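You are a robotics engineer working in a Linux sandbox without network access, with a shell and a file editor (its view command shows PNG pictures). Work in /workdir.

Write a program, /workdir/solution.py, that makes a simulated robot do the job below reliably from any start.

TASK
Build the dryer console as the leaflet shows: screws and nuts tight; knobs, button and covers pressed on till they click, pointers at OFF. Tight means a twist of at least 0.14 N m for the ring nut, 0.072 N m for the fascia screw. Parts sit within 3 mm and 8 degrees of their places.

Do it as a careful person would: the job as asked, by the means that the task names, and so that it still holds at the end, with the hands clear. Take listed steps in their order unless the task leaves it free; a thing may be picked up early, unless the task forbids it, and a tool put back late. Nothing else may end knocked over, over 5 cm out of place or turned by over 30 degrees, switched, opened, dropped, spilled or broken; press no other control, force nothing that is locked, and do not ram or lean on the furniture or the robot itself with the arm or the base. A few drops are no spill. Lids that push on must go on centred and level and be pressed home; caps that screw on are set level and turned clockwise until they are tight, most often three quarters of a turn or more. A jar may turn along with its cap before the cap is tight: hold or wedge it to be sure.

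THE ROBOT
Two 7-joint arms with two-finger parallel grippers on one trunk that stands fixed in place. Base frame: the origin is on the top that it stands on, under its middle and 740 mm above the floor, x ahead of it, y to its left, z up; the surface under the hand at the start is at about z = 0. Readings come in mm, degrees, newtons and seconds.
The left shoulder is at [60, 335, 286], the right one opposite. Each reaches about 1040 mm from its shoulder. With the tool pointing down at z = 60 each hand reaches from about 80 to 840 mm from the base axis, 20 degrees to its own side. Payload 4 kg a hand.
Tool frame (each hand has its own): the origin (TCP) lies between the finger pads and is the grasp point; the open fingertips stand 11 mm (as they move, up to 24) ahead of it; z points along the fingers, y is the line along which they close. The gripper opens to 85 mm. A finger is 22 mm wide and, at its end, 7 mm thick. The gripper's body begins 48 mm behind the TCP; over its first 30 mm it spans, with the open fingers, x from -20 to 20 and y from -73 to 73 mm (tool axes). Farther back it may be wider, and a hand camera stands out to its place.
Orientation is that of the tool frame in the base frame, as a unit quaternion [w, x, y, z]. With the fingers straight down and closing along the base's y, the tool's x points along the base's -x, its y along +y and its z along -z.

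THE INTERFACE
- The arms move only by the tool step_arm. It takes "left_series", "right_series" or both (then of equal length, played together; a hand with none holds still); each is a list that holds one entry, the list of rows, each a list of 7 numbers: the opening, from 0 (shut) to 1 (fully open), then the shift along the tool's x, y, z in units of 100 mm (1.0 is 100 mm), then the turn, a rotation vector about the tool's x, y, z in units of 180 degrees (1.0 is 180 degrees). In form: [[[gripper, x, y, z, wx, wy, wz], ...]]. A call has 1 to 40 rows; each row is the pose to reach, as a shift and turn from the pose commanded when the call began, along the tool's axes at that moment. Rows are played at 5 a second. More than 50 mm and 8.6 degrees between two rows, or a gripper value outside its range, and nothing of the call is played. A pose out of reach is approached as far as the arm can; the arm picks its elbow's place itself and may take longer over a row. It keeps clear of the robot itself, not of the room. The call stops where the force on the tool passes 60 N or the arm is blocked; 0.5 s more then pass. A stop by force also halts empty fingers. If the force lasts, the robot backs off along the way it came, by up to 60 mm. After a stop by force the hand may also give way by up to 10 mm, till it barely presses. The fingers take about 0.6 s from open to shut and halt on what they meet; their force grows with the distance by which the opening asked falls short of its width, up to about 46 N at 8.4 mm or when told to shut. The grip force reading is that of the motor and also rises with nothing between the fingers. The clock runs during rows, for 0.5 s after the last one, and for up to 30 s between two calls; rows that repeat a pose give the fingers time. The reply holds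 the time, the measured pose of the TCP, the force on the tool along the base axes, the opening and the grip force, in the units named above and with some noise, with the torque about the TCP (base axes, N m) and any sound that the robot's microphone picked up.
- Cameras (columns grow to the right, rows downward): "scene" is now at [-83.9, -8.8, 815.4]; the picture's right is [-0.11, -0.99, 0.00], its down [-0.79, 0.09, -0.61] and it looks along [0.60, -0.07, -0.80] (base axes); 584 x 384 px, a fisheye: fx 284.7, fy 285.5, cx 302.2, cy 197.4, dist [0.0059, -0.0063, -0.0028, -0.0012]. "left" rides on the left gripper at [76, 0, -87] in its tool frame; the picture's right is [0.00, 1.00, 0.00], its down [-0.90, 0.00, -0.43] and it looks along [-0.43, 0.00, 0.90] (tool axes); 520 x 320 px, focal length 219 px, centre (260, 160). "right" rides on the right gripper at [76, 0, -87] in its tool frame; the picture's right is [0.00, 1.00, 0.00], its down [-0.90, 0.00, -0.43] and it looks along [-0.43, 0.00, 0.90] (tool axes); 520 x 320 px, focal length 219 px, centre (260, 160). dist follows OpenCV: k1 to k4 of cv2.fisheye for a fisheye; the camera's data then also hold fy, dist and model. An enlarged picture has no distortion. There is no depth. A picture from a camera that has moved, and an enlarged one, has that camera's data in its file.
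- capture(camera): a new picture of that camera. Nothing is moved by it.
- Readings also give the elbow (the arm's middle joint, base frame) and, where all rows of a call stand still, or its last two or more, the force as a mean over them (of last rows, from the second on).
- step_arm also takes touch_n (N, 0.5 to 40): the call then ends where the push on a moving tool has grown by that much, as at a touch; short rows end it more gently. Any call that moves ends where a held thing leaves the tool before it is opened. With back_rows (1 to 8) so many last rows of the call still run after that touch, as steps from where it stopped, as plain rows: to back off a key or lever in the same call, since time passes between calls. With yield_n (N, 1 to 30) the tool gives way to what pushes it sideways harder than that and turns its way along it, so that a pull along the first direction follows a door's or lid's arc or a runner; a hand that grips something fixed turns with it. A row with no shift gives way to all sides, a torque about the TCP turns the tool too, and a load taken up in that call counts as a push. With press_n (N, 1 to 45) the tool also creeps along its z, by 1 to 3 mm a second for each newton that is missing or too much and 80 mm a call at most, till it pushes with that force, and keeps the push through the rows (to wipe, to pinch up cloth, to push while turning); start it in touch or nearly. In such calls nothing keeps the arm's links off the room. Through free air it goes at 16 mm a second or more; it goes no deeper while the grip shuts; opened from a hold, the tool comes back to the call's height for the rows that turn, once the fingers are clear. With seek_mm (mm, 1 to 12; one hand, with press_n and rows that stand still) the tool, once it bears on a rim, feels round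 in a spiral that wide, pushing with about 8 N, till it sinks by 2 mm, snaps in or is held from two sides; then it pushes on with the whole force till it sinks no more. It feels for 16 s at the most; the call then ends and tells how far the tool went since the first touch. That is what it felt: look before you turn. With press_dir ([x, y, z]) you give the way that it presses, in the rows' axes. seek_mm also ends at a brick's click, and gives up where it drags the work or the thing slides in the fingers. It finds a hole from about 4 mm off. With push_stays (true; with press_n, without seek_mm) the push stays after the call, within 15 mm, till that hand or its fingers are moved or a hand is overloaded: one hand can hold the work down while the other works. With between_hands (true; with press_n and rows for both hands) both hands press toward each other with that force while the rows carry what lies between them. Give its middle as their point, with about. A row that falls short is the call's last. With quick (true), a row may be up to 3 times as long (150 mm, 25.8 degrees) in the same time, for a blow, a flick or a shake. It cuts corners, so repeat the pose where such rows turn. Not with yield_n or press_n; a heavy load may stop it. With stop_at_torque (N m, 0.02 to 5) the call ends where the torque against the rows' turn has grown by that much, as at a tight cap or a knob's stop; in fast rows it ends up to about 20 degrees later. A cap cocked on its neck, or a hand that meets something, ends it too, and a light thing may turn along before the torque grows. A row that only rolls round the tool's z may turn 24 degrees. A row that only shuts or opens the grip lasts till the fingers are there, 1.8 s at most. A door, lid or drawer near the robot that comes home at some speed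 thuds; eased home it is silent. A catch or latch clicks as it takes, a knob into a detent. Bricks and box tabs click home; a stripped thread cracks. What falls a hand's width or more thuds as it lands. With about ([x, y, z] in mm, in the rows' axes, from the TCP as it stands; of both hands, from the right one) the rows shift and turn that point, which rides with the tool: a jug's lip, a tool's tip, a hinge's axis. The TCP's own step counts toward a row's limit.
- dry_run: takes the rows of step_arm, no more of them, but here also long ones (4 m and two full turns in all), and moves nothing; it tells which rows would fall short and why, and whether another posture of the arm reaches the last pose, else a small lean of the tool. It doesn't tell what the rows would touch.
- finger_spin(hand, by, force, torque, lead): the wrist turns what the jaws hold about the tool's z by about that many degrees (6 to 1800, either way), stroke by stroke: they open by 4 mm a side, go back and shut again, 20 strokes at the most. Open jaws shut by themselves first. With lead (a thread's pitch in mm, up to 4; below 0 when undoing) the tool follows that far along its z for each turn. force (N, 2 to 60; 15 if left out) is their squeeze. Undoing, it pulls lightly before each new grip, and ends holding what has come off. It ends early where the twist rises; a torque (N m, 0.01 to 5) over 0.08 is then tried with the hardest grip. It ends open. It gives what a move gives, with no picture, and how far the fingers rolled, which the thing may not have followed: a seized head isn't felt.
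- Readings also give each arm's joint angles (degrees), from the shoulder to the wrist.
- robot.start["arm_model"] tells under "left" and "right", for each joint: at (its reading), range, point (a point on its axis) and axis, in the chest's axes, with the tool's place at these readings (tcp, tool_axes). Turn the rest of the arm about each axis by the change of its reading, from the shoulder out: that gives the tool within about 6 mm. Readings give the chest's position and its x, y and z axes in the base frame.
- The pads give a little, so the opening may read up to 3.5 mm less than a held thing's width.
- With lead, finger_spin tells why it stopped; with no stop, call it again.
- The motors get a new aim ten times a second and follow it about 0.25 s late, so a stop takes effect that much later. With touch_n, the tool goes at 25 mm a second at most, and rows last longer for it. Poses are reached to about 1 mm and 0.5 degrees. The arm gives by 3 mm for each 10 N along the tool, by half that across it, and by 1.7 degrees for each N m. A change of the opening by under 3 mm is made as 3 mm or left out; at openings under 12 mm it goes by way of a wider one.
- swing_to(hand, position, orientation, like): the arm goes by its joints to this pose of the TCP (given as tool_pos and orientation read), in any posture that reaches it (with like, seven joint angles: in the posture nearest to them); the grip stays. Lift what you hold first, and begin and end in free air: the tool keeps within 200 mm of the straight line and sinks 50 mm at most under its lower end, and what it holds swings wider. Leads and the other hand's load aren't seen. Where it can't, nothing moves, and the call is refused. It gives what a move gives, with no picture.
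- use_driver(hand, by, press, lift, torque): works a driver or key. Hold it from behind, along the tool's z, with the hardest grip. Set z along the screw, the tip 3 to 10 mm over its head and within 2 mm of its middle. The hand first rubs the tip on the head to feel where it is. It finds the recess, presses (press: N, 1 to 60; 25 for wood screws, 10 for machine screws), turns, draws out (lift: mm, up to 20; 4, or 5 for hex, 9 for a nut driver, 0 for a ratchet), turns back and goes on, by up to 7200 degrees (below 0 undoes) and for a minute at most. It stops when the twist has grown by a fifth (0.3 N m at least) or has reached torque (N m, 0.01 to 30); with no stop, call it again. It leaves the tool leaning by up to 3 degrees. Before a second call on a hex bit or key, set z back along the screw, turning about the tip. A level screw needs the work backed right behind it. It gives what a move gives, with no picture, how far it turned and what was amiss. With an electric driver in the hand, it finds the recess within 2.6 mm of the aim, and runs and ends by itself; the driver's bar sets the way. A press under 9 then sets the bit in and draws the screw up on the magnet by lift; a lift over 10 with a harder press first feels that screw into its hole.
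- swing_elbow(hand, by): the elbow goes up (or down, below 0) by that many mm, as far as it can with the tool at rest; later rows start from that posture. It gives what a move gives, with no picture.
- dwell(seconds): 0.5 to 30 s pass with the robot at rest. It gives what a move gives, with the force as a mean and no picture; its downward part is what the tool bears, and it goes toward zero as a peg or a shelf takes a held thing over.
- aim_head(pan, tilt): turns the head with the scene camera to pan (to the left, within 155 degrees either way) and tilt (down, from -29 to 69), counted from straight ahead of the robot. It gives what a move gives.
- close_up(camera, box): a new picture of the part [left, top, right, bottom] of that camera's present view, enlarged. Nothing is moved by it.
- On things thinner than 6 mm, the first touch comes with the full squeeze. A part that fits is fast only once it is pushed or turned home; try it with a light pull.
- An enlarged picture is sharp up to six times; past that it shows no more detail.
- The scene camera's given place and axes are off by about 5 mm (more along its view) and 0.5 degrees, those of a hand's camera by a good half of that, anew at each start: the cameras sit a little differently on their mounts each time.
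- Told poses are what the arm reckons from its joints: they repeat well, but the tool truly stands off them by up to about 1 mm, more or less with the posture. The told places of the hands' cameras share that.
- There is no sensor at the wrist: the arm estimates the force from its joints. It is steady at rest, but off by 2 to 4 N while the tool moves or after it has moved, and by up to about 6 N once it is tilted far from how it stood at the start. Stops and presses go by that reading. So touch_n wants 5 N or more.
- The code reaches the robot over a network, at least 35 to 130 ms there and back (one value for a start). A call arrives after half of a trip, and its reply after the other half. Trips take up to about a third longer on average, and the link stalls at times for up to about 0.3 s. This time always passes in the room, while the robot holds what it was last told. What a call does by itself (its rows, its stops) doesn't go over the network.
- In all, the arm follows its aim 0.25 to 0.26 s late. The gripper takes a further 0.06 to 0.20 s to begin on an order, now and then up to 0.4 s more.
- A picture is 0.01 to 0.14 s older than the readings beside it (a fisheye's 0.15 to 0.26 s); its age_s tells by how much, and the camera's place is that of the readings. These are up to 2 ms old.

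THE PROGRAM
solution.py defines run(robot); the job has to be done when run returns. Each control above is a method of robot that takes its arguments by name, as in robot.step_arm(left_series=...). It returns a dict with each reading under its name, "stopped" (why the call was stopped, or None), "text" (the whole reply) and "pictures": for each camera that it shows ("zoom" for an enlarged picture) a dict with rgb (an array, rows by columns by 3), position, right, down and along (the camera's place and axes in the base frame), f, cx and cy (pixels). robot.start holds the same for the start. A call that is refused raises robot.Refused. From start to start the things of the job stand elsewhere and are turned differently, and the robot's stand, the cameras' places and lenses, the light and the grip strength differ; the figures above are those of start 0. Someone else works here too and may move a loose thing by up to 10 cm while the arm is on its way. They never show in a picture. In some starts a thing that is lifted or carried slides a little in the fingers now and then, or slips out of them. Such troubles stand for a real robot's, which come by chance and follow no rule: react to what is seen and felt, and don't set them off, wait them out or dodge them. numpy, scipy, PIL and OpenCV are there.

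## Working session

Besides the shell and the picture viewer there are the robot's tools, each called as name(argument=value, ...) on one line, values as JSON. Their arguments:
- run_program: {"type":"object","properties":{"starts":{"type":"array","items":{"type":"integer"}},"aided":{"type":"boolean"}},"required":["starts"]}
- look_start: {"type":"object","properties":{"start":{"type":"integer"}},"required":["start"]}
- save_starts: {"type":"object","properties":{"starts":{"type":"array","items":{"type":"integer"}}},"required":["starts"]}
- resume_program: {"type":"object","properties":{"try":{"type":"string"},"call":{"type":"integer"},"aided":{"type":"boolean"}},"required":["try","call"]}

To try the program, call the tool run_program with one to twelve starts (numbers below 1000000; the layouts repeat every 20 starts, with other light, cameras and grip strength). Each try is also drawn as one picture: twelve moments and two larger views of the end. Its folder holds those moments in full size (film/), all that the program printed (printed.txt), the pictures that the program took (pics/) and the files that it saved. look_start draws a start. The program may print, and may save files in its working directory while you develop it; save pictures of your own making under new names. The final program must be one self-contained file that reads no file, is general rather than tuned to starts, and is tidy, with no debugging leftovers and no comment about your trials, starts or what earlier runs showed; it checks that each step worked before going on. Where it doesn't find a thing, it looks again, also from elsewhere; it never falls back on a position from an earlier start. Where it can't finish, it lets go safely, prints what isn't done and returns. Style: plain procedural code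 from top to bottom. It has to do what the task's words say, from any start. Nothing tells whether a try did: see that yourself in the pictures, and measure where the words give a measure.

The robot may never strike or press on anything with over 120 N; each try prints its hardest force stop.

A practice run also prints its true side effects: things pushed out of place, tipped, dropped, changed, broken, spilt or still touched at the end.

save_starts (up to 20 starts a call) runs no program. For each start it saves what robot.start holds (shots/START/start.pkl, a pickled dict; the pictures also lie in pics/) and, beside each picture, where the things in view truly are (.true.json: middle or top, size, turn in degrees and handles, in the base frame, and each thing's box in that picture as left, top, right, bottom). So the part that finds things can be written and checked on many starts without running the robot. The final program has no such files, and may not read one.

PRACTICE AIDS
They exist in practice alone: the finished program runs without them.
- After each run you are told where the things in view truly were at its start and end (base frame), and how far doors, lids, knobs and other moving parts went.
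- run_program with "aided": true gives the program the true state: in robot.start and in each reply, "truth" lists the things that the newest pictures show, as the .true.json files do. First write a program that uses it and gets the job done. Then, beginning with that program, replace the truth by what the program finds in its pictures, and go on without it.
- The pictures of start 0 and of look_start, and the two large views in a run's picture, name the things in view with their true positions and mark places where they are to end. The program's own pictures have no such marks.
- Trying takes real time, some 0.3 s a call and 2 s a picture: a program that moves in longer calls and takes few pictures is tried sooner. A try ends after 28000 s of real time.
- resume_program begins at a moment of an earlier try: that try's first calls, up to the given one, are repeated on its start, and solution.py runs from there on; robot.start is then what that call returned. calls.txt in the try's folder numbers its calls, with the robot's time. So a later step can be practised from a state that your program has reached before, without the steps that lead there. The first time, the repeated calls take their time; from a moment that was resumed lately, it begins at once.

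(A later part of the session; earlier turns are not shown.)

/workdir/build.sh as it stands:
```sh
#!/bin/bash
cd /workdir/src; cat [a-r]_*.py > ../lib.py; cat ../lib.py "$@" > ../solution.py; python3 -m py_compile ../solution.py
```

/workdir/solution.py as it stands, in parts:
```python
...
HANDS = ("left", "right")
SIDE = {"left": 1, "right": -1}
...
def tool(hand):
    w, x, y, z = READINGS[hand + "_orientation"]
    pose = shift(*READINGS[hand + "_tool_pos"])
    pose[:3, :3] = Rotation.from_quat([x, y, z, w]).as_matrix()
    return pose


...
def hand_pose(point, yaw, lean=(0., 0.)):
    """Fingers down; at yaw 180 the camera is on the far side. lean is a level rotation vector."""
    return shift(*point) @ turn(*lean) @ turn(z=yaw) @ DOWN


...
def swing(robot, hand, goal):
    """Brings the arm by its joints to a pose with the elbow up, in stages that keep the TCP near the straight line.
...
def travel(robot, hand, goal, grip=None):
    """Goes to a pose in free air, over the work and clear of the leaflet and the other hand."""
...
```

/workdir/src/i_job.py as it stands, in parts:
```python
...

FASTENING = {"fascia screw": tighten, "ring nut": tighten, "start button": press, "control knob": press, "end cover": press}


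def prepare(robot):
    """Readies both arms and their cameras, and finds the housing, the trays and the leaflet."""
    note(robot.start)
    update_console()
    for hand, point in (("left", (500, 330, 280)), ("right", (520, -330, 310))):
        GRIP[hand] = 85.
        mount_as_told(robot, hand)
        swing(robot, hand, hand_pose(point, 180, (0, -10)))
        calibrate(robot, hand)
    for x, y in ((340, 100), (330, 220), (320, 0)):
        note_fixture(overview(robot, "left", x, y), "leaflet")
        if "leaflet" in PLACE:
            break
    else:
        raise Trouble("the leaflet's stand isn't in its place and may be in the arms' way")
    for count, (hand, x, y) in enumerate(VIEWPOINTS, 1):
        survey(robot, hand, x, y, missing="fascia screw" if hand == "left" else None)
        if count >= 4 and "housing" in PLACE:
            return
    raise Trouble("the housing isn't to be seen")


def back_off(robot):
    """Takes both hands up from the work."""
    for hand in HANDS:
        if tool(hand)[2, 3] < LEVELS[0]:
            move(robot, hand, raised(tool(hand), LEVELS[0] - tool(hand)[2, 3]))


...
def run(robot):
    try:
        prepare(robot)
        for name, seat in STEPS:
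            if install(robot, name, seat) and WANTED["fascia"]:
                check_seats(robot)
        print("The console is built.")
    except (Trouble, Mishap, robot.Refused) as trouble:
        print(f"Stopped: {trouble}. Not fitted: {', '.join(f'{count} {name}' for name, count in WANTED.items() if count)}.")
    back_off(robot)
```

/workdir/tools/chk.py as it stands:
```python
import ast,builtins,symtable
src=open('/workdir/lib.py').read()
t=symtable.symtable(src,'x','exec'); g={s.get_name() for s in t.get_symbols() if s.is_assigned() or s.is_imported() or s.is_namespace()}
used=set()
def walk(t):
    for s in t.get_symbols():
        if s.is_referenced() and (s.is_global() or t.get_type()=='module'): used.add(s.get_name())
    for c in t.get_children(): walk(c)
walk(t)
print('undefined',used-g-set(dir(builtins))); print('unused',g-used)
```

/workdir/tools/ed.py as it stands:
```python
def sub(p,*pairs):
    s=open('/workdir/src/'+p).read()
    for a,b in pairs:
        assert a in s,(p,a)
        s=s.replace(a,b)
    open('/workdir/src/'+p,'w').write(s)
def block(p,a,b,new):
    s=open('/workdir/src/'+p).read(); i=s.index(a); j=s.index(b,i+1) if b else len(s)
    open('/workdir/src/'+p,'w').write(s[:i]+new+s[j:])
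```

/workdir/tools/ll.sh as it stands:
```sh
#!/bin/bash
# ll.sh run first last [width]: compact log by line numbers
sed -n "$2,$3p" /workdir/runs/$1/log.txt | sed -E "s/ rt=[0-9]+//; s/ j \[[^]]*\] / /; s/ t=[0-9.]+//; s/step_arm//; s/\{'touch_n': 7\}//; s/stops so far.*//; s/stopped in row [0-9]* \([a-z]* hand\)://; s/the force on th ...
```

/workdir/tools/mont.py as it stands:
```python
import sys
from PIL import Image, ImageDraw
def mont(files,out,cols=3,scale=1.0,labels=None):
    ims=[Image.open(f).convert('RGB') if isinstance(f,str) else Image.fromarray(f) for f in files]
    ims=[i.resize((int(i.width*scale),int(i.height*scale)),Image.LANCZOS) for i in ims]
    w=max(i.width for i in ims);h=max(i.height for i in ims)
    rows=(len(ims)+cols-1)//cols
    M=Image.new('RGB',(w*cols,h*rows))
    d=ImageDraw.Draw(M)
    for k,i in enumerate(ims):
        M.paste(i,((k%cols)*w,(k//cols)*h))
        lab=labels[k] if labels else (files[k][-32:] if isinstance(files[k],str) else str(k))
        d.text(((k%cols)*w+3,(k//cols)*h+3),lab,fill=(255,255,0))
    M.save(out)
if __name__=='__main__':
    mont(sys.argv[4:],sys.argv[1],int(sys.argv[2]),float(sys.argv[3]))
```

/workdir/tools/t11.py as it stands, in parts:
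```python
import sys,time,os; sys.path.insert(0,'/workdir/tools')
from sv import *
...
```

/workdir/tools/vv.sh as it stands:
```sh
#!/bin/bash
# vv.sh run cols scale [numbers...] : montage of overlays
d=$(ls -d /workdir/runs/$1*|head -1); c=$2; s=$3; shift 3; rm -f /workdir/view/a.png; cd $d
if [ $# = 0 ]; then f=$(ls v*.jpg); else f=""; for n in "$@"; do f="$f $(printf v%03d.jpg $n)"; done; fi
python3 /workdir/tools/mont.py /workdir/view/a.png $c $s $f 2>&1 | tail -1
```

run_program(starts=[100,101,102,103,104,105,106,107,108,109,110,111])

```text
start 100: the program ran to its end; ended at 1240 s after 593 calls; force stops 0; side effects: none; picture: runs/047_start100/film.png
truly, at the start (base frame, mm): console housing middle [508.0, -134.0, 17.0], turned 99.0 degrees; timer switch middle [632.0, -508.0, 32.0], turned 96.0 degrees; heat switch middle [560.0, -515.0, 32.0], turned 96.0 degrees; signal switch middle [704.0, -500.0, 32.0], turned 96.0 degrees; buzzer middle [697.0, -415.0, 17.0], turned 96.0 degrees; time display middle [623.0, -423.0, 21.0], turned 96.0 degrees; start switch middle [554.0, -431.0, 26.0], turned 96.0 degrees; console fascia middle [673.0, -126.0, 19.0], turned 93.0 degrees; ring nut middle [628.0, 233.0, 8.0], turned 95.0 degrees; control knob middle [632.0, 177.0, 17.0], turned 95.0 degrees; ring nut middle [562.0, 228.0, 8.0], turned 95.0 degrees; control knob middle [566.0, 171.0, 17.0], turned 95.0 degrees; ring nut middle [496.0, 223.0, 8.0], turned 95.0 degrees; control knob middle [501.0, 166.0, 17.0], turned 95.0 degrees; start button middle [412.0, 203.0, 11.0], turned 38.0 degrees; end cover middle [475.0, -522.0, 15.0], turned 96.0 degrees
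truly, at the end (base frame, mm): console housing middle [503.0, -134.0, 17.0], turned 99.0 degrees; time display middle [483.0, -28.0, 22.0], turned 99.0 degrees; console fascia middle [502.0, -133.0, 36.0], turned 99.0 degrees; ring nut middle [505.0, -143.0, 42.0], turned 103.0 degrees; control knob middle [527.0, -287.0, 53.0], turned 99.0 degrees; ring nut middle [516.0, -215.0, 42.0], turned 74.0 degrees; control knob middle [516.0, -215.0, 53.0], turned 98.0 degrees; ring nut middle [527.0, -287.0, 42.0], turned 56.0 degrees; control knob middle [505.0, -143.0, 53.0], turned 99.0 degrees; start button middle [477.0, 31.0, 47.0], turned 63.0 degrees; fascia screw middle [470.0, 75.0, 35.0], turned 87.0 degrees; end cover middle [536.0, -344.0, 37.0], turned 99.0 degrees; fascia screw middle [536.0, -344.0, 35.0], turned -127.0 degrees; end cover middle [470.0, 75.0, 37.0], turned 99.0 degrees; knob tray middle [503.0, 226.0, 9.0], turned 95.0 degrees; console screwdriver middle [518.0, 286.0, 19.0], turned -175.0 degrees
buzzer: the fingers didn't close on it; trying again
buzzer: it isn't where it was; trying again
The console is built.

start 101: the program ran to its end; ended at 1251 s after 588 calls; force stops 0; side effects: none; picture: runs/047_start101/film.png
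truly, at the start (base frame, mm): console housing middle [502.0, -161.0, 17.0], turned 89.0 degrees; timer switch middle [593.0, -564.0, 32.0], turned 90.0 degrees; heat switch middle [521.0, -564.0, 32.0], turned 90.0 degrees; signal switch middle [665.0, -564.0, 32.0], turned 90.0 degrees; buzzer middle [668.0, -479.0, 17.0], turned 90.0 degrees; time display middle [593.0, -479.0, 21.0], turned 90.0 degrees; start switch middle [524.0, -479.0, 26.0], turned 90.0 degrees; console fascia middle [640.0, -166.0, 19.0], turned 80.0 degrees; ring nut middle [685.0, 224.0, 8.0], turned 91.0 degrees; control knob middle [686.0, 167.0, 17.0], turned 91.0 degrees; ring nut middle [619.0, 223.0, 8.0], turned 91.0 degrees; control knob middle [620.0, 166.0, 17.0], turned 91.0 degrees; ring nut middle [553.0, 222.0, 8.0], turned 91.0 degrees; control knob middle [554.0, 165.0, 17.0], turned 91.0 degrees; start button middle [445.0, 158.0, 11.0], turned -141.0 degrees; end cover middle [435.0, -561.0, 15.0], turned 90.0 degrees
truly, at the end (base frame, mm): console housing middle [499.0, -161.0, 17.0], turned 89.0 degrees; heat switch middle [495.0, -243.0, 33.0], turned 88.0 degrees; signal switch middle [496.0, -170.0, 33.0], turned 88.0 degrees; time display middle [497.0, -53.0, 22.0], turned 89.0 degrees; start switch middle [501.0, 7.0, 27.0], turned 89.0 degrees; console fascia middle [498.0, -160.0, 36.0], turned 89.0 degrees; control knob middle [498.0, -243.0, 53.0], turned 91.0 degrees; control knob middle [497.0, -316.0, 53.0], turned 89.0 degrees; ring nut middle [498.0, -243.0, 42.0], turned 70.0 degrees; control knob middle [499.0, -170.0, 53.0], turned 89.0 degrees; start button middle [501.0, 7.0, 47.0], turned -172.0 degrees; end cover middle [497.0, -373.0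, 37.0], turned 89.0 degrees; fascia screw middle [497.0, -373.0, 35.0], turned 116.0 degrees; end cover middle [501.0, 51.0, 37.0], turned 89.0 degrees; knob tray middle [560.0, 225.0, 9.0], turned 91.0 degrees; console screwdriver middle [580.0, 284.0, 19.0], turned -179.0 degrees
fascia screw: it isn't where it was; trying again
The console is built.

start 102: the program ran to its end; ended at 1182 s after 591 calls; force stops 0; side effects: none; picture: runs/047_start102/film.png
truly, at the start (base frame, mm): console housing middle [460.0, -232.0, 17.0], turned 83.0 degrees; timer switch middle [586.0, -636.0, 32.0], turned 88.0 degrees; heat switch middle [514.0, -634.0, 32.0], turned 88.0 degrees; signal switch middle [658.0, -638.0, 32.0], turned 88.0 degrees; buzzer middle [664.0, -553.0, 17.0], turned 88.0 degrees; time display middle [589.0, -551.0, 21.0], turned 88.0 degrees; start switch middle [520.0, -549.0, 26.0], turned 88.0 degrees; console fascia middle [601.0, -232.0, 19.0], turned 88.0 degrees; ring nut middle [656.0, 127.0, 8.0], turned 92.0 degrees; control knob middle [658.0, 70.0, 17.0], turned 92.0 degrees; ring nut middle [590.0, 124.0, 8.0], turned 92.0 degrees; control knob middle [592.0, 67.0, 17.0], turned 92.0 degrees; ring nut middle [524.0, 122.0, 8.0], turned 92.0 degrees; control knob middle [526.0, 65.0, 17.0], turned 92.0 degrees; start button middle [442.0, 99.0, 11.0], turned -178.0 degrees; end cover middle [428.0, -628.0, 15.0], turned 88.0 degrees
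truly, at the end (base frame, mm): console housing middle [457.0, -235.0, 17.0], turned 83.0 degrees; timer switch middle [434.0, -389.0, 33.0], turned 81.0 degrees; heat switch middle [444.0, -316.0, 33.0], turned 81.0 degrees; signal switch middle [453.0, -244.0, 33.0], turned 81.0 degrees; time display middle [468.0, -128.0, 22.0], turned 83.0 degrees; start switch middle [479.0, -69.0, 27.0], turned 83.0 degrees; console fascia middle [456.0, -235.0, 36.0], turned 83.0 degrees; ring nut middle [456.0, -244.0, 42.0], turned 84.0 degrees; control knob middle [456.0, -244.0, 53.0], turned 81.0 degrees; ring nut middle [437.0, -389.0, 42.0], turned 32.0 degrees; control knob middle [447.0, -317.0, 53.0], turned 80.0 degrees; ring nut middle [447.0, -317.0, 42.0], turned 34.0 degrees; control knob middle [437.0, -389.0, 53.0], turned 82.0 degrees; start button middle [479.0, -69.0, 47.0], turned -154.0 degrees; end cover middle [484.0, -25.0, 37.0], turned 83.0 degrees; knob tray middle [531.0, 125.0, 9.0], turned 92.0 degrees
fascia screw: it doesn't go into its place; trying again
The console is built.

start 103: the program ran to its end; ended at 1246 s after 593 calls; force stops 0; side effects: none; picture: runs/047_start103/film.png
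truly, at the start (base frame, mm): console housing middle [455.0, -302.0, 17.0], turned 88.0 degrees; timer switch middle [580.0, -703.0, 32.0], turned 89.0 degrees; heat switch middle [508.0, -702.0, 32.0], turned 89.0 degrees; signal switch middle [652.0, -704.0, 32.0], turned 89.0 degrees; buzzer middle [656.0, -619.0, 17.0], turned 89.0 degrees; time display middle [581.0, -618.0, 21.0], turned 89.0 degrees; start switch middle [512.0, -617.0, 26.0], turned 89.0 degrees; console fascia middle [589.0, -308.0, 19.0], turned 80.0 degrees; ring nut middle [682.0, 68.0, 8.0], turned 96.0 degrees; control knob middle [688.0, 12.0, 17.0], turned 96.0 degrees; ring nut middle [616.0, 61.0, 8.0], turned 96.0 degrees; control knob middle [622.0, 5.0, 17.0], turned 96.0 degrees; ring nut middle [551.0, 54.0, 8.0], turned 96.0 degrees; control knob middle [557.0, -2.0, 17.0], turned 96.0 degrees; start button middle [456.0, 45.0, 11.0], turned -177.0 degrees; fascia screw middle [424.0, 76.0, 8.0], turned -75.0 degrees
truly, at the end (base frame, mm): console housing middle [453.0, -301.0, 17.0], turned 88.0 degrees; time display middle [453.0, -193.0, 22.0], turned 88.0 degrees; console fascia middle [452.0, -300.0, 36.0], turned 88.0 degrees; ring nut middle [448.0, -455.0, 42.0], turned 71.0 degrees; control knob middle [448.0, -456.0, 53.0], turned 88.0 degrees; ring nut middle [450.0, -383.0, 42.0], turned 49.0 degrees; control knob middle [450.0, -383.0, 53.0], turned 87.0 degrees; ring nut middle [453.0, -310.0, 42.0], turned 35.0 degrees; control knob middle [453.0, -310.0, 53.0], turned 88.0 degrees; start button middle [459.0, -133.0, 47.0], turned 137.0 degrees; fascia screw middle [446.0, -513.0, 35.0], turned -112.0 degrees; end cover middle [460.0, -89.0, 37.0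], turned 88.0 degrees; knob tray middle [557.0, 58.0, 9.0], turned 96.0 degrees; console screwdriver middle [571.0, 118.0, 19.0], turned -174.0 degrees; teal towel middle [381.0, 276.0, 20.0], its own corners [[461.0, 290.0, 3.0], [353.0, 201.0, 4.0], [247.0, 305.0, 3.0], [449.0, 373.0, 5.0]], 31% lying open; fascia rest middle [589.0, -308.0, 8.0], turned 80.0 degrees
The console is built.

start 104: the program ran to its end; ended at 1144 s after 559 calls; force stops 0; side effects: none; picture: runs/047_start104/film.png
truly, at the start (base frame, mm): console housing middle [470.0, -258.0, 17.0], turned 80.0 degrees; timer switch middle [590.0, -651.0, 32.0], turned 90.0 degrees; heat switch middle [518.0, -651.0, 32.0], turned 90.0 degrees; signal switch middle [662.0, -651.0, 32.0], turned 90.0 degrees; buzzer middle [664.0, -566.0, 17.0], turned 90.0 degrees; time display middle [589.0, -566.0, 21.0], turned 90.0 degrees; start switch middle [520.0, -566.0, 26.0], turned 90.0 degrees; console fascia middle [671.0, -253.0, 19.0], turned 98.0 degrees; ring nut middle [671.0, 91.0, 8.0], turned 88.0 degrees; control knob middle [669.0, 34.0, 17.0], turned 88.0 degrees; ring nut middle [605.0, 93.0, 8.0], turned 88.0 degrees; control knob middle [603.0, 36.0, 17.0], turned 88.0 degrees; ring nut middle [539.0, 96.0, 8.0], turned 88.0 degrees; control knob middle [537.0, 39.0, 17.0], turned 88.0 degrees; start button middle [472.0, 59.0, 11.0], turned -81.0 degrees; fascia screw middle [475.0, 95.0, 8.0], turned -60.0 degrees
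truly, at the end (base frame, mm): console housing middle [464.0, -255.0, 17.0], turned 79.0 degrees; time display middle [480.0, -148.0, 22.0], turned 79.0 degrees; console fascia middle [463.0, -254.0, 36.0], turned 79.0 degrees; ring nut middle [448.0, -335.0, 42.0], turned 76.0 degrees; control knob middle [435.0, -407.0, 53.0], turned 78.0 degrees; ring nut middle [435.0, -407.0, 42.0], turned 25.0 degrees; control knob middle [448.0, -335.0, 53.0], turned 78.0 degrees; ring nut middle [462.0, -264.0, 42.0], turned 20.0 degrees; control knob middle [462.0, -263.0, 53.0], turned 78.0 degrees; start button middle [495.0, -89.0, 47.0], turned -138.0 degrees; fascia screw middle [424.0, -463.0, 35.0], turned -140.0 degrees; end cover middle [503.0, -46.0, 37.0], turned 79.0 degrees; fascia screw middle [503.0, -46.0, 35.0], turned 9.0 degrees; knob tray middle [546.0, 99.0, 9.0], turned 88.0 degrees; console screwdriver middle [568.0, 156.0, 19.0], turned 178.0 degrees; teal towel middle [371.0, 315.0, 20.0], its own corners [[450.0, 333.0, 3.0], [346.0, 240.0, 4.0], [235.0, 339.0, 3.0], [434.0, 415.0, 5.0]], 31% lying open
The console is built.

start 105: the program ran to its end; ended at 1273 s after 627 calls; force stops 0; side effects: none; picture: runs/047_start105/film.png
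truly, at the start (base frame, mm): console housing middle [530.0, -213.0, 17.0], turned 85.0 degrees; timer switch middle [563.0, -616.0, 32.0], turned 88.0 degrees; heat switch middle [491.0, -614.0, 32.0], turned 88.0 degrees; signal switch middle [635.0, -618.0, 32.0], turned 88.0 degrees; buzzer middle [641.0, -533.0, 17.0], turned 88.0 degrees; time display middle [566.0, -531.0, 21.0], turned 88.0 degrees; start switch middle [497.0, -529.0, 26.0], turned 88.0 degrees; console fascia middle [652.0, -243.0, 19.0], turned 81.0 degrees; ring nut middle [704.0, 146.0, 8.0], turned 90.0 degrees; control knob middle [704.0, 89.0, 17.0], turned 90.0 degrees; ring nut middle [638.0, 145.0, 8.0], turned 90.0 degrees; control knob middle [638.0, 88.0, 17.0], turned 90.0 degrees; ring nut middle [572.0, 145.0, 8.0], turned 90.0 degrees; control knob middle [572.0, 88.0, 17.0], turned 90.0 degrees; start button middle [488.0, 153.0, 11.0], turned 59.0 degrees; fascia screw middle [477.0, 83.0, 8.0], turned 0.0 degrees
truly, at the end (base frame, mm): console housing middle [526.0, -216.0, 17.0], turned 85.0 degrees; time display middle [531.0, -108.0, 22.0], turned 85.0 degrees; console fascia middle [525.0, -216.0, 36.0], turned 85.0 degrees; control knob middle [525.0, -225.0, 53.0], turned 85.0 degrees; control knob middle [519.0, -298.0, 53.0], turned 85.0 degrees; start button middle [540.0, -49.0, 47.0], turned 83.0 degrees; fascia screw middle [543.0, -5.0, 35.0], turned 119.0 degrees; end cover middle [543.0, -5.0, 37.0], turned -96.0 degrees; knob tray middle [579.0, 148.0, 9.0], turned 90.0 degrees; teal towel middle [399.0, 363.0, 20.0], its own corners [[480.0, 375.0, 3.0], [369.0, 289.0, 4.0], [266.0, 396.0, 3.0], [469.0, 458.0, 5.0]], 31% lying open; console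 screwdriver middle [598.0, 206.0, 19.0], turned -180.0 degrees; fascia rest middle [652.0, -243.0, 8.0], turned 81.0 degrees; dryer console leaflet middle [262.0, -208.0, 133.0], turned 92.0 degrees
The console is built.

start 106: the program ran to its end; ended at 1175 s after 554 calls; force stops 0; side effects: none; picture: runs/047_start106/film.png
truly, at the start (base frame, mm): console housing middle [503.0, -254.0, 17.0], turned 92.0 degrees; timer switch middle [599.0, -660.0, 32.0], turned 91.0 degrees; heat switch middle [527.0, -661.0, 32.0], turned 91.0 degrees; signal switch middle [671.0, -659.0, 32.0], turned 91.0 degrees; buzzer middle [673.0, -574.0, 17.0], turned 91.0 degrees; time display middle [598.0, -575.0, 21.0], turned 91.0 degrees; start switch middle [529.0, -575.0, 26.0], turned 91.0 degrees; console fascia middle [660.0, -247.0, 19.0], turned 97.0 degrees; ring nut middle [636.0, 119.0, 8.0], turned 89.0 degrees; control knob middle [635.0, 63.0, 17.0], turned 89.0 degrees; ring nut middle [570.0, 121.0, 8.0], turned 89.0 degrees; control knob middle [569.0, 64.0, 17.0], turned 89.0 degrees; ring nut middle [504.0, 122.0, 8.0], turned 89.0 degrees; control knob middle [503.0, 65.0, 17.0], turned 89.0 degrees; start button middle [440.0, 69.0, 11.0], turned 89.0 degrees; fascia screw middle [415.0, -43.0, 4.0], turned -37.0 degrees
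truly, at the end (base frame, mm): console housing middle [497.0, -249.0, 17.0], turned 92.0 degrees; time display middle [490.0, -142.0, 22.0], turned 92.0 degrees; console fascia middle [496.0, -249.0, 36.0], turned 92.0 degrees; ring nut middle [502.0, -404.0, 42.0], turned 82.0 degrees; control knob middle [502.0, -404.0, 53.0], turned 90.0 degrees; ring nut middle [500.0, -332.0, 42.0], turned 31.0 degrees; control knob middle [500.0, -331.0, 53.0], turned 91.0 degrees; ring nut middle [498.0, -258.0, 42.0], turned -2.0 degrees; control knob middle [498.0, -258.0, 53.0], turned 93.0 degrees; start button middle [492.0, -82.0, 47.0], turned 34.0 degrees; end cover middle [504.0, -461.0, 37.0], turned 92.0 degrees; fascia screw middle [490.0, -38.0, 35.0], turned 15.0 degrees; end cover middle [490.0, -38.0, 37.0], turned 92.0 degrees; knob tray middle [511.0, 125.0, 9.0], turned 89.0 degrees; console screwdriver middle [532.0, 183.0, 19.0], turned 179.0 degrees; fascia rest middle [660.0, -247.0, 8.0], turned 97.0 degrees
The console is built.

start 107: the program ran to its end; ended at 1204 s after 553 calls; force stops 0; side effects: none; picture: runs/047_start107/film.png
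truly, at the start (base frame, mm): console housing middle [466.0, -126.0, 17.0], turned 87.0 degrees; timer switch middle [596.0, -512.0, 32.0], turned 93.0 degrees; heat switch middle [524.0, -516.0, 32.0], turned 93.0 degrees; signal switch middle [668.0, -508.0, 32.0], turned 93.0 degrees; buzzer middle [666.0, -423.0, 17.0], turned 93.0 degrees; time display middle [591.0, -427.0, 21.0], turned 93.0 degrees; start switch middle [522.0, -431.0, 26.0], turned 93.0 degrees; console fascia middle [613.0, -123.0, 19.0], turned 96.0 degrees; ring nut middle [640.0, 249.0, 8.0], turned 89.0 degrees; control knob middle [639.0, 192.0, 17.0], turned 89.0 degrees; ring nut middle [574.0, 251.0, 8.0], turned 89.0 degrees; control knob middle [573.0, 194.0, 17.0], turned 89.0 degrees; ring nut middle [508.0, 252.0, 8.0], turned 89.0 degrees; control knob middle [507.0, 195.0, 17.0], turned 89.0 degrees; start button middle [434.0, 259.0, 11.0], turned 94.0 degrees; fascia screw middle [436.0, 204.0, 8.0], turned -132.0 degrees
truly, at the end (base frame, mm): console housing middle [466.0, -123.0, 17.0], turned 87.0 degrees; time display middle [468.0, -15.0, 22.0], turned 87.0 degrees; console fascia middle [466.0, -122.0, 36.0], turned 87.0 degrees; ring nut middle [462.0, -205.0, 42.0], turned 76.0 degrees; control knob middle [458.0, -278.0, 53.0], turned 88.0 degrees; ring nut middle [465.0, -132.0, 42.0], turned 105.0 degrees; control knob middle [462.0, -205.0, 53.0], turned 87.0 degrees; ring nut middle [458.0, -278.0, 42.0], turned 58.0 degrees; control knob middle [465.0, -132.0, 53.0], turned 87.0 degrees; start button middle [475.0, 44.0, 47.0], turned 107.0 degrees; fascia screw middle [477.0, 89.0, 35.0], turned 54.0 degrees; end cover middle [477.0, 89.0, 37.0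], turned 88.0 degrees; end cover middle [455.0, -335.0, 37.0], turned 86.0 degrees; knob tray middle [515.0, 255.0, 9.0], turned 89.0 degrees; console screwdriver middle [536.0, 312.0, 19.0], turned 179.0 degrees; fascia rest middle [613.0, -123.0, 8.0], turned 96.0 degrees
The console is built.

start 108: the program ran to its end; ended at 1186 s after 543 calls; force stops 0; side effects: none; picture: runs/047_start108/film.png
truly, at the start (base frame, mm): console housing middle [498.0, -133.0, 17.0], turned 91.0 degrees; timer switch middle [594.0, -521.0, 32.0], turned 93.0 degrees; heat switch middle [522.0, -524.0, 32.0], turned 93.0 degrees; signal switch middle [666.0, -518.0, 32.0], turned 93.0 degrees; buzzer middle [665.0, -433.0, 17.0], turned 93.0 degrees; time display middle [590.0, -436.0, 21.0], turned 93.0 degrees; start switch middle [521.0, -439.0, 26.0], turned 93.0 degrees; console fascia middle [644.0, -132.0, 19.0], turned 92.0 degrees; ring nut middle [617.0, 260.0, 8.0], turned 95.0 degrees; control knob middle [622.0, 203.0, 17.0], turned 95.0 degrees; ring nut middle [551.0, 255.0, 8.0], turned 95.0 degrees; control knob middle [556.0, 198.0, 17.0], turned 95.0 degrees; ring nut middle [485.0, 249.0, 8.0], turned 95.0 degrees; control knob middle [490.0, 192.0, 17.0], turned 95.0 degrees; start button middle [378.0, 166.0, 11.0], turned 108.0 degrees; fascia screw middle [383.0, 98.0, 4.0], turned 50.0 degrees
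truly, at the end (base frame, mm): console housing middle [494.0, -132.0, 17.0], turned 91.0 degrees; time display middle [489.0, -24.0, 22.0], turned 91.0 degrees; console fascia middle [494.0, -130.0, 36.0], turned 91.0 degrees; ring nut middle [494.0, -141.0, 42.0], turned 102.0 degrees; control knob middle [497.0, -287.0, 53.0], turned 91.0 degrees; ring nut middle [495.0, -213.0, 42.0], turned 102.0 degrees; control knob middle [495.0, -214.0, 53.0], turned 92.0 degrees; ring nut middle [496.0, -286.0, 42.0], turned 33.0 degrees; control knob middle [494.0, -141.0, 53.0], turned 91.0 degrees; start button middle [492.0, 36.0, 47.0], turned 3.0 degrees; end cover middle [498.0, -344.0, 37.0], turned 90.0 degrees; end cover middle [491.0, 80.0, 37.0], turned -90.0 degrees; knob tray middle [492.0, 253.0, 9.0], turned 95.0 degrees; console screwdriver middle [507.0, 313.0, 19.0], turned -175.0 degrees; teal towel middle [321.0, 440.0, 20.0], its own corners [[399.0, 461.0, 3.0], [299.0, 363.0, 4.0], [184.0, 458.0, 3.0], [379.0, 543.0, 5.0]], 31% lying open; fascia rest middle [644.0, -132.0, 8.0], turned 92.0 degrees
The console is built.

start 109: the program ran to its end; ended at 1217 s after 546 calls; force stops 0; side effects: none; picture: runs/047_start109/film.png
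truly, at the start (base frame, mm): console housing middle [464.0, -285.0, 17.0], turned 93.0 degrees; timer switch middle [598.0, -673.0, 32.0], turned 92.0 degrees; heat switch middle [526.0, -675.0, 32.0], turned 92.0 degrees; signal switch middle [670.0, -671.0, 32.0], turned 92.0 degrees; buzzer middle [670.0, -586.0, 17.0], turned 92.0 degrees; time display middle [595.0, -588.0, 21.0], turned 92.0 degrees; start switch middle [526.0, -590.0, 26.0], turned 92.0 degrees; console fascia middle [631.0, -241.0, 19.0], turned 96.0 degrees; ring nut middle [650.0, 95.0, 8.0], turned 92.0 degrees; control knob middle [652.0, 38.0, 17.0], turned 92.0 degrees; ring nut middle [584.0, 93.0, 8.0], turned 92.0 degrees; control knob middle [586.0, 36.0, 17.0], turned 92.0 degrees; ring nut middle [518.0, 91.0, 8.0], turned 92.0 degrees; control knob middle [520.0, 34.0, 17.0], turned 92.0 degrees; start button middle [404.0, 17.0, 11.0], turned 97.0 degrees; end cover middle [440.0, -674.0, 15.0], turned 92.0 degrees
truly, at the end (base frame, mm): console housing middle [463.0, -282.0, 17.0], turned 92.0 degrees; time display middle [456.0, -174.0, 22.0], turned 92.0 degrees; console fascia middle [462.0, -281.0, 36.0], turned 92.0 degrees; ring nut middle [464.0, -291.0, 42.0], turned 85.0 degrees; control knob middle [469.0, -437.0, 53.0], turned 96.0 degrees; ring nut middle [469.0, -437.0, 42.0], turned 35.0 degrees; control knob middle [466.0, -364.0, 53.0], turned 91.0 degrees; ring nut middle [466.0, -364.0, 42.0], turned 40.0 degrees; control knob middle [464.0, -291.0, 53.0], turned 95.0 degrees; start button middle [457.0, -114.0, 47.0], turned -5.0 degrees; fascia screw middle [456.0, -70.0, 35.0], turned 73.0 degrees; end cover middle [471.0, -494.0, 37.0], turned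 92.0 degrees; end cover middle [456.0, -70.0, 37.0], turned 92.0 degrees; knob tray middle [525.0, 94.0, 9.0], turned 92.0 degrees; console screwdriver middle [543.0, 153.0, 19.0], turned -178.0 degrees; fascia rest middle [631.0, -241.0, 8.0], turned 96.0 degrees
The console is built.

start 110: the program ran to its end; ended at 1300 s after 596 calls; force stops 0; side effects: none; picture: runs/047_start110/film.png
truly, at the start (base frame, mm): console housing middle [468.0, -112.0, 17.0], turned 97.0 degrees; timer switch middle [636.0, -495.0, 32.0], turned 95.0 degrees; heat switch middle [564.0, -502.0, 32.0], turned 95.0 degrees; buzzer middle [702.0, -403.0, 17.0], turned 95.0 degrees; time display middle [628.0, -410.0, 21.0], turned 95.0 degrees; start switch middle [559.0, -417.0, 26.0], turned 95.0 degrees; console fascia middle [663.0, -100.0, 19.0], turned 86.0 degrees; ring nut middle [636.0, 259.0, 8.0], turned 95.0 degrees; control knob middle [641.0, 202.0, 17.0], turned 95.0 degrees; ring nut middle [571.0, 253.0, 8.0], turned 95.0 degrees; control knob middle [575.0, 196.0, 17.0], turned 95.0 degrees; ring nut middle [505.0, 248.0, 8.0], turned 95.0 degrees; control knob middle [510.0, 191.0, 17.0], turned 95.0 degrees; start button middle [395.0, 227.0, 11.0], turned 106.0 degrees; end cover middle [478.0, -507.0, 15.0], turned 95.0 degrees; fascia screw middle [325.0, 186.0, 4.0], turned -142.0 degrees
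truly, at the end (base frame, mm): console housing middle [467.0, -113.0, 17.0], turned 96.0 degrees; heat switch middle [473.0, -194.0, 33.0], turned 96.0 degrees; signal switch middle [466.0, -122.0, 33.0], turned 96.0 degrees; time display middle [453.0, -6.0, 22.0], turned 96.0 degrees; start switch middle [450.0, 54.0, 27.0], turned 96.0 degrees; console fascia middle [467.0, -113.0, 36.0], turned 96.0 degrees; control knob middle [476.0, -194.0, 53.0], turned 98.0 degrees; control knob middle [484.0, -267.0, 53.0], turned 96.0 degrees; ring nut middle [484.0, -266.0, 42.0], turned 76.0 degrees; control knob middle [468.0, -122.0, 53.0], turned 97.0 degrees; start button middle [450.0, 54.0, 47.0], turned 127.0 degrees; end cover middle [445.0, 98.0, 37.0], turned 97.0 degrees; end cover middle [490.0, -323.0, 37.0], turned 96.0 degrees; knob tray middle [511.0, 252.0, 9.0], turned 95.0 degrees; console screwdriver middle [527.0, 311.0, 19.0], turned -175.0 degrees; teal towel middle [318.0, 450.0, 20.0], its own corners [[395.0, 475.0, 3.0], [300.0, 373.0, 4.0], [181.0, 462.0, 3.0], [372.0, 555.0, 5.0]], 31% lying open
fascia screw: the fingers didn't close on it; trying again
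fascia screw: it isn't where it was; trying again
The console is built.

start 111: the program ran to its end; ended at 1345 s after 706 calls; force stops 0; side effects: none; picture: runs/047_start111/film.png
truly, at the start (base frame, mm): console housing middle [469.0, -152.0, 17.0], turned 97.0 degrees; timer switch middle [596.0, -550.0, 32.0], turned 92.0 degrees; heat switch middle [524.0, -553.0, 32.0], turned 92.0 degrees; signal switch middle [667.0, -547.0, 32.0], turned 92.0 degrees; buzzer middle [667.0, -462.0, 17.0], turned 92.0 degrees; time display middle [592.0, -465.0, 21.0], turned 92.0 degrees; start switch middle [524.0, -467.0, 26.0], turned 92.0 degrees; console fascia middle [615.0, -139.0, 19.0], turned 85.0 degrees; ring nut middle [646.0, 200.0, 8.0], turned 89.0 degrees; control knob middle [645.0, 143.0, 17.0], turned 89.0 degrees; ring nut middle [580.0, 201.0, 8.0], turned 89.0 degrees; control knob middle [579.0, 144.0, 17.0], turned 89.0 degrees; ring nut middle [514.0, 201.0, 8.0], turned 89.0 degrees; control knob middle [513.0, 144.0, 17.0], turned 89.0 degrees; start button middle [442.0, 150.0, 11.0], turned 3.0 degrees; end cover middle [438.0, -553.0, 15.0], turned 92.0 degrees
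truly, at the end (base frame, mm): console housing middle [466.0, -151.0, 17.0], turned 96.0 degrees; time display middle [451.0, -44.0, 22.0], turned 96.0 degrees; console fascia middle [465.0, -150.0, 36.0], turned 96.0 degrees; ring nut middle [482.0, -305.0, 42.0], turned 61.0 degrees; control knob middle [475.0, -233.0, 53.0], turned 96.0 degrees; ring nut middle [475.0, -233.0, 42.0], turned 86.0 degrees; control knob middle [482.0, -305.0, 53.0], turned 98.0 degrees; ring nut middle [467.0, -160.0, 42.0], turned 17.0 degrees; control knob middle [467.0, -160.0, 53.0], turned 94.0 degrees; start button middle [448.0, 16.0, 47.0], turned 54.0 degrees; fascia screw middle [488.0, -362.0, 35.0], turned 115.0 degrees; end cover middle [443.0, 60.0, 37.0], turned 97.0 degrees; end cover middle [488.0, -362.0, 37.0], turned 96.0 degrees; knob tray middle [521.0, 204.0, 9.0], turned 89.0 degrees; console screwdriver middle [542.0, 262.0, 19.0], turned 179.0 degrees; fascia rest middle [615.0, -139.0, 8.0], turned 85.0 degrees
fascia screw: it isn't where it was; trying again
fascia screw: it isn't where it was; trying again
The console is built.
```

```bash
cd /workdir; for d in runs/047_*; do echo -n "${d#*start} twist $(grep -c 'finger_spin.*STOP.*twist' $d/log.txt) snap $(grep -c 'snap' $d/log.txt) other: "; grep -o "heard:[a-z, ]*" $d/log.txt | grep -v snap | sort | uniq -c | tr '\n' ' '; echo; done; grep -h 'finger_spin.*STOP' runs/047_*/log.txt | sed -E 's/.*STOP//; s/[0-9]+ degrees/N degrees/; s/rolled.*//' | cut -c1-170 | sort | uniq -c | sort -rn | head -8; for x in 101 111; do n=$(grep -n MISHAP runs/047_start$x/log.txt | cut -d: -f1); for k in $n; do echo "## $x"; tools/ll.sh 047_start$x $((k-9)) $k 130; done; done
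```

```text
100 twist 5 snap 6 other: 
101 twist 5 snap 6 other: 
102 twist 5 snap 6 other: 
103 twist 5 snap 6 other: 
104 twist 5 snap 6 other: 
105 twist 5 snap 6 other: 
106 twist 5 snap 6 other: 
107 twist 5 snap 6 other: 
108 twist 5 snap 6 other: 
109 twist 5 snap 6 other: 
110 twist 5 snap 6 other: 
111 twist 5 snap 6 other: 
     60  the twist at the wrist rose to the torque asked for fingers 
## 101
160 release r 2 [502.5, -161.8, 95.5] F [-0.7, 1.3, 0.6] w 66.5 0.0 
 fit v036 housing q=0.58 [ 502.2 -162. -0.4 0. -0. 89.5] 
 fit v036 fascia q=0.70 [ 502.7 -161.7 33.7 0. -0.2 89.7] 
== step 7 screw call 161
 plan right w 20.7 lean -8 hand [362. 130. 26. 162. 2. 8.] target [-212. 0. 28. 0. 0. 160.] 0.0s
162 travel<travel l 5 [470.0, 528.6, 240.7] F [-0.4, 0.4, 0.3] w 85.1 0.0 
163 travel<approach r 17 [369.5, 129.1, 69.2] F [-0.7, 0.5, 0.1] w 20.5 0.1 
 speck v037 [352. 134. 4.] q=-0.00 [344.9 117.9 1.7 -4. -75.9 -5.1]
 fit v037 screw q=0.00 [339.7 118.2 0. 0. 0. 0. ] 
!! MISHAP it isn't where it was
## 111
 fit v037 screw q=0.72 [ 495.1 -360.4 34.1 0.3 0.8 -103. ] 
191 stand_screw r 4 [489.7, -379.0, 57.8] F [-1.3, -1.3, 1.5] w 8.7 48.9 
192 feel_down<stand_screw r 1 [489.8, -378.9, 57.4] F [-0.9, -0.7, 4.5] w 8.7 49.2 
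193 ease_off<release r 1 [489.8, -378.9, 57.4] F [-0.8, -0.8, 4.6] w 8.7 48.9 
194 release r 3 [489.9, -378.8, 57.2] F [-1.0, -0.8, 2.4] w 16.8 0.2 
195 release r 2 [489.4, -378.8, 102.7] F [-1.5, -0.2, -0.4] w 16.8 0.1 
 fit v038 housing q=0.96 [ 468.4 -152. 0.1 0.1 0.1 96.9] 
 fit v038 screw q=0.34 [ 496.7 -364. 33. -0.1 0.1 -103.1] 
 fit v038 screw q=0.40 [ 496.5 -365.1 36. 1.5 2. -103.1] W
!! MISHAP it isn't where it was
## 111
262 feel_down<lower r 1 [488.4, -378.3, 60.0] F [-3.9, -0.1, 0.5] w 8.7 47.9 STOP touch
 fit v073 screw q=0.56 [ 495.3 -361.2 30. -0.9 1.5 -113.1] 
264 stand_screw r 4 [487.9, -379.1, 60.7] F [-3.1, 0.4, 0.0] w 8.7 48.6 
265 feel_down<stand_screw r 1 [487.0, -378.5, 59.8] F [-3.0, -0.2, 3.2] w 8.7 48.7 
266 release r 3 [487.0, -378.6, 58.8] F [-3.0, 0.4, 0.7] w 16.8 0.0 
267 release r 2 [486.8, -378.2, 104.1] F [-2.9, -1.0, 1.1] w 16.8 0.0 
 fit v074 housing q=0.93 [ 468.5 -152. 0.8 -0. -0. 96.8] 
 fit v074 screw q=0.38 [ 492.3 -365.4 33.7 0.1 0. -113.2] 
 fit v074 screw q=0.38 [ 492.4 -365.1 33.2 0.9 1.1 -113.2] W
!! MISHAP it isn't where it was
```

View /workdir/runs/047_start105/film.png

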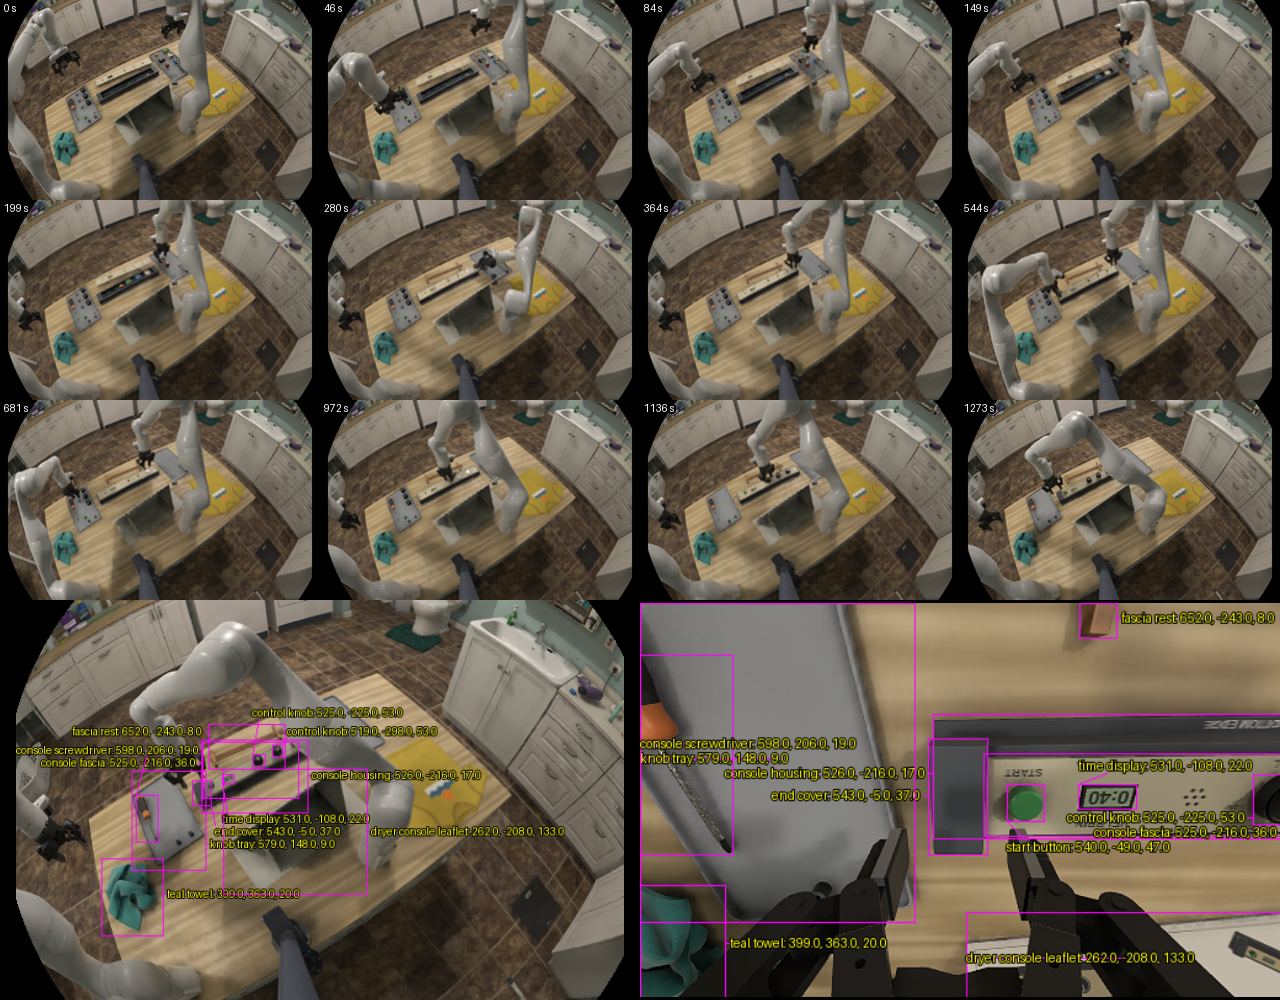

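```bash
cd /workdir; tools/vv.sh 047_start111 3 .7 35 36 37 38 73 74; n=$(grep -n MISHAP runs/047_start111/log.txt | head -1 | cut -d: -f1); tools/ll.sh 047_start111 $((n-22)) $((n-9)) 110;  n=$(grep -n MISHAP runs/047_start111/log.txt | tail -1 | cut -d: -f1); tools/ll.sh 047_start111 $((n-20)) $((n-9)) 110; grep "plan \|== step" runs/047_start111/log.txt | sed -n '/step 7/,/step 9/p' | cut -c1-120
```

```text
182 travel<line_up r 2 [489.7, -380.9, 86.7] F [-2.3, 0.2, 0.5] w 8.7 48.3 
 fit v034 screw q=0.68 [ 494.2 -362.2 62.2 0. -0.2 -103.4] 
 fit v034 screw q=0.68 [ 494.3 -361.9 61.5 -0. -0.3 -103.4] W
 fit v034 housing q=0.77 [ 468.7 -151.6 0.7 0.1 0.1 96.8] 
184 feel_down<line_up r 1 [489.0, -379.9, 66.2] F [-0.9, -1.1, 0.8] w 8.7 48.8 
 fit v035 screw q=0.65 [ 493.3 -361.6 42.6 -0.2 0.3 -103.3] 
 fit v035 screw q=0.65 [ 493.3 -361.2 42.2 0.4 0.7 -103.3] W
 fit v035 housing q=0.69 [ 468.3 -150.9 -0.1 0.3 0.3 96.8] 
 fit v036 fascia q=0.72 [ 468.4 -150.6 32.9 0.3 0.3 97.2] 
 fit v036 fascia q=0.72 [ 468.4 -150.6 32.9 0.3 0.3 97.2] W
187 lower<stand_screw r 1 [491.2, -378.9, 65.4] F [-1.3, -0.4, 1.6] w 8.7 49.1 
188 feel_down<lower r 1 [490.1, -378.3, 57.4] F [-0.7, -1.5, 1.3] w 8.7 49.5 STOP touch
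189 feel_down<lower r 1 [491.3, -378.6, 57.3] F [-1.0, -2.0, 1.8] w 8.7 48.7 STOP touch
 fit v037 screw q=0.72 [ 495.1 -360.4 34.1 0.3 0.8 -103. ] 
 fit v071 housing q=0.62 [ 468.4 -151.3 0.1 0.3 0.3 96.7] 
 fit v072 fascia q=0.75 [ 468.2 -150.5 33.1 0.3 0.3 97.1] 
 fit v072 fascia q=0.75 [ 468.2 -150.5 33.1 0.3 0.3 97.1] W
254 lower<stand_screw r 1 [487.1, -378.1, 64.5] F [-1.2, 1.3, -0.1] w 8.7 48.1 
255 feel_down<lower r 1 [487.1, -378.0, 61.1] F [-1.7, -0.1, 1.8] w 8.7 48.5 STOP touch
256 lower<stand_screw r 1 [487.1, -377.9, 63.3] F [-1.6, -0.6, 0.2] w 8.7 49.2 
257 lower<stand_screw r 1 [486.2, -377.5, 64.4] F [-1.0, -0.6, 2.2] w 8.7 49.2 
258 feel_down<lower r 1 [486.2, -377.7, 61.1] F [-1.5, -0.9, 0.4] w 8.7 48.3 STOP touch
259 lower<stand_screw r 1 [485.9, -377.9, 63.2] F [-1.2, -0.4, 1.2] w 8.7 48.9 
260 lower<stand_screw r 1 [488.5, -378.2, 63.4] F [-1.9, 0.0, 1.3] w 8.7 48.7 
261 feel_down<lower r 1 [488.4, -378.2, 60.0] F [-3.0, 0.0, 0.6] w 8.7 48.7 STOP touch
262 feel_down<lower r 1 [488.4, -378.3, 60.0] F [-3.9, -0.1, 0.5] w 8.7 47.9 STOP touch
== step 7 fascia screw call 170 t=259.5
   plan right w 20.7 lean -8 hand [313. 165.  26. 108.   8.   2.] target [-212.    0.   28.    0.    0.  160.] 0.0s
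   plan right w 20.7 lean -8 hand [314. 164.  26. 108.   8.   2.] target [-212.    0.   28.    0.    0.  160.] 0.0s
   plan right w 20.7 lean -8 hand [ 503. -350.   64.  234.   -6.    5.] target [-212.    0.   28.    0.    0.  150.] 0.0
   plan right w 20.7 lean -8 hand [ 502. -352.   64.  234.   -6.    5.] target [-212.    0.   28.    0.    0.  150.] 0.0
   plan right w 20.7 lean -3 hand [ 492. -370.   63.   72.    3.   -1.] target [-212.    0.   28.    0.    0.  150.] 0.1
   plan right w 20.7 lean -3 hand [ 490. -370.   63.   66.    3.   -1.] target [-212.    0.   28.    0.    0.  150.] 0.1
== step 8 fascia screw call 363 t=551.0
   plan left w 20.7 lean -8 hand [261.  81.  26. 288.  -8.  -2.] target [212.   0.  28.   0.   0. -20.] 0.0s
   plan left w 20.7 lean -8 hand [262.  80.  26. 288.  -8.  -2.] target [212.   0.  28.   0.   0. -20.] 0.0s
== step 9 ring nut call 406 t=694.4
```

View /workdir/view/a.png

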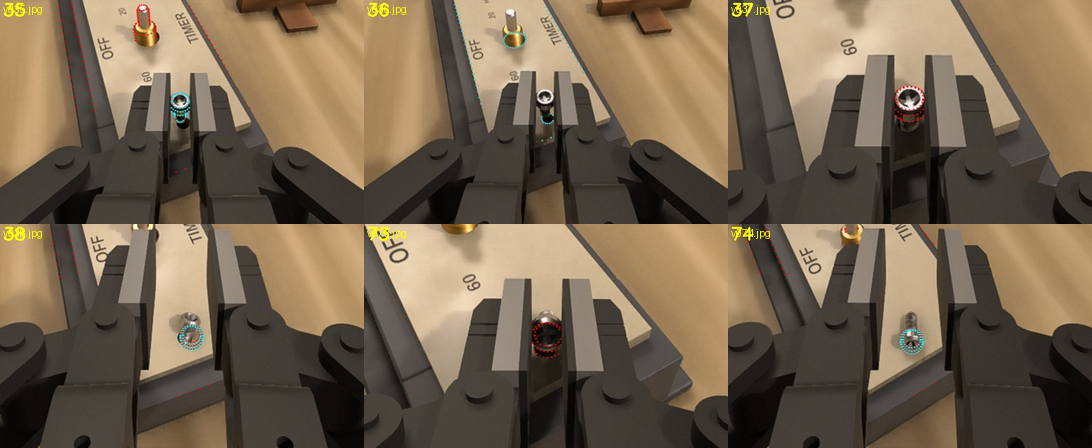

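```bash
cd /workdir; cp -r src old/src047; cat > /tmp/e.py <<'E'
import sys; sys.path.insert(0,'/workdir/tools')
from ed import *
sub('i_job.py',('''"control knob": press, "end cover": press}
''','''"control knob": press, "end cover": press}
RESTS = {"left": hand_pose((500, 330, 280), 180, (0, -10)), "right": hand_pose((520, -330, 310), 180, (0, -10))}
'''),
('''    for hand, point in (("left", (500, 330, 280)), ("right", (520, -330, 310))):
''','''    for hand in HANDS:
'''),
('swing(robot, hand, hand_pose(point, 180, (0, -10)))','swing(robot, hand, RESTS[hand])'),
('''        print("The console is built.")
    except''','''        back_off(robot)
        for hand in sorted(HANDS, key=lambda hand: SIDE[hand] * tool(hand)[1, 3]):
            travel(robot, hand, RESTS[hand], 85)
        print("The console is built.")
    except'''),
('''if count)}.")
    back_off(robot)''','''if count)}.")
        back_off(robot)'''))
E
python3 /tmp/e.py; ./build.sh; python3 tools/chk.py; tail -18 solution.py; grep -n -i "trial\|debug\|truth\|open(\|pickle\|layout\|TODO\|say(" solution.py; python3 -c "import solution"; rm -f runs/047_*/v*.pkl runs/047_*/p[0-9]*.pkl runs/047_start10*/v*.jpg; md5sum solution.py
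```

```text
undefined set()
unused {'BY_ITS_SHANK', 'run', 'ANYHOW'}
        except Mishap as mishap:
            print(f"{name}: {mishap}")
        install(robot, name, seat)


def run(robot):
    try:
        prepare(robot)
        for name, seat in STEPS:
            if install(robot, name, seat) and WANTED["fascia"]:
                check_seats(robot)
        back_off(robot)
        for hand in sorted(HANDS, key=lambda hand: SIDE[hand] * tool(hand)[1, 3]):
            travel(robot, hand, RESTS[hand], 85)
        print("The console is built.")
    except (Trouble, Mishap, robot.Refused) as trouble:
        print(f"Stopped: {trouble}. Not fitted: {', '.join(f'{count} {name}' for name, count in WANTED.items() if count)}.")
        back_off(robot)
633:        trials = best + np.vstack([np.zeros(6), RANDOM.normal(size=(count, 6)) * width])
634:        turns = Rotation.from_rotvec(trials[:, 3:], degrees=True).as_matrix()
635:        score = -.002 * ((trials / sigma) ** 2).sum(1)
641:            pixels = project(view, carry(pose, points[chosen] @ turns.transpose(0, 2, 1) + trials[:, None, :3]))
645:        best, width, count = trials[score.argmax()], width * .35, 900
bddc5cd12e8866a4d94a59d242a374f7  solution.py
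```

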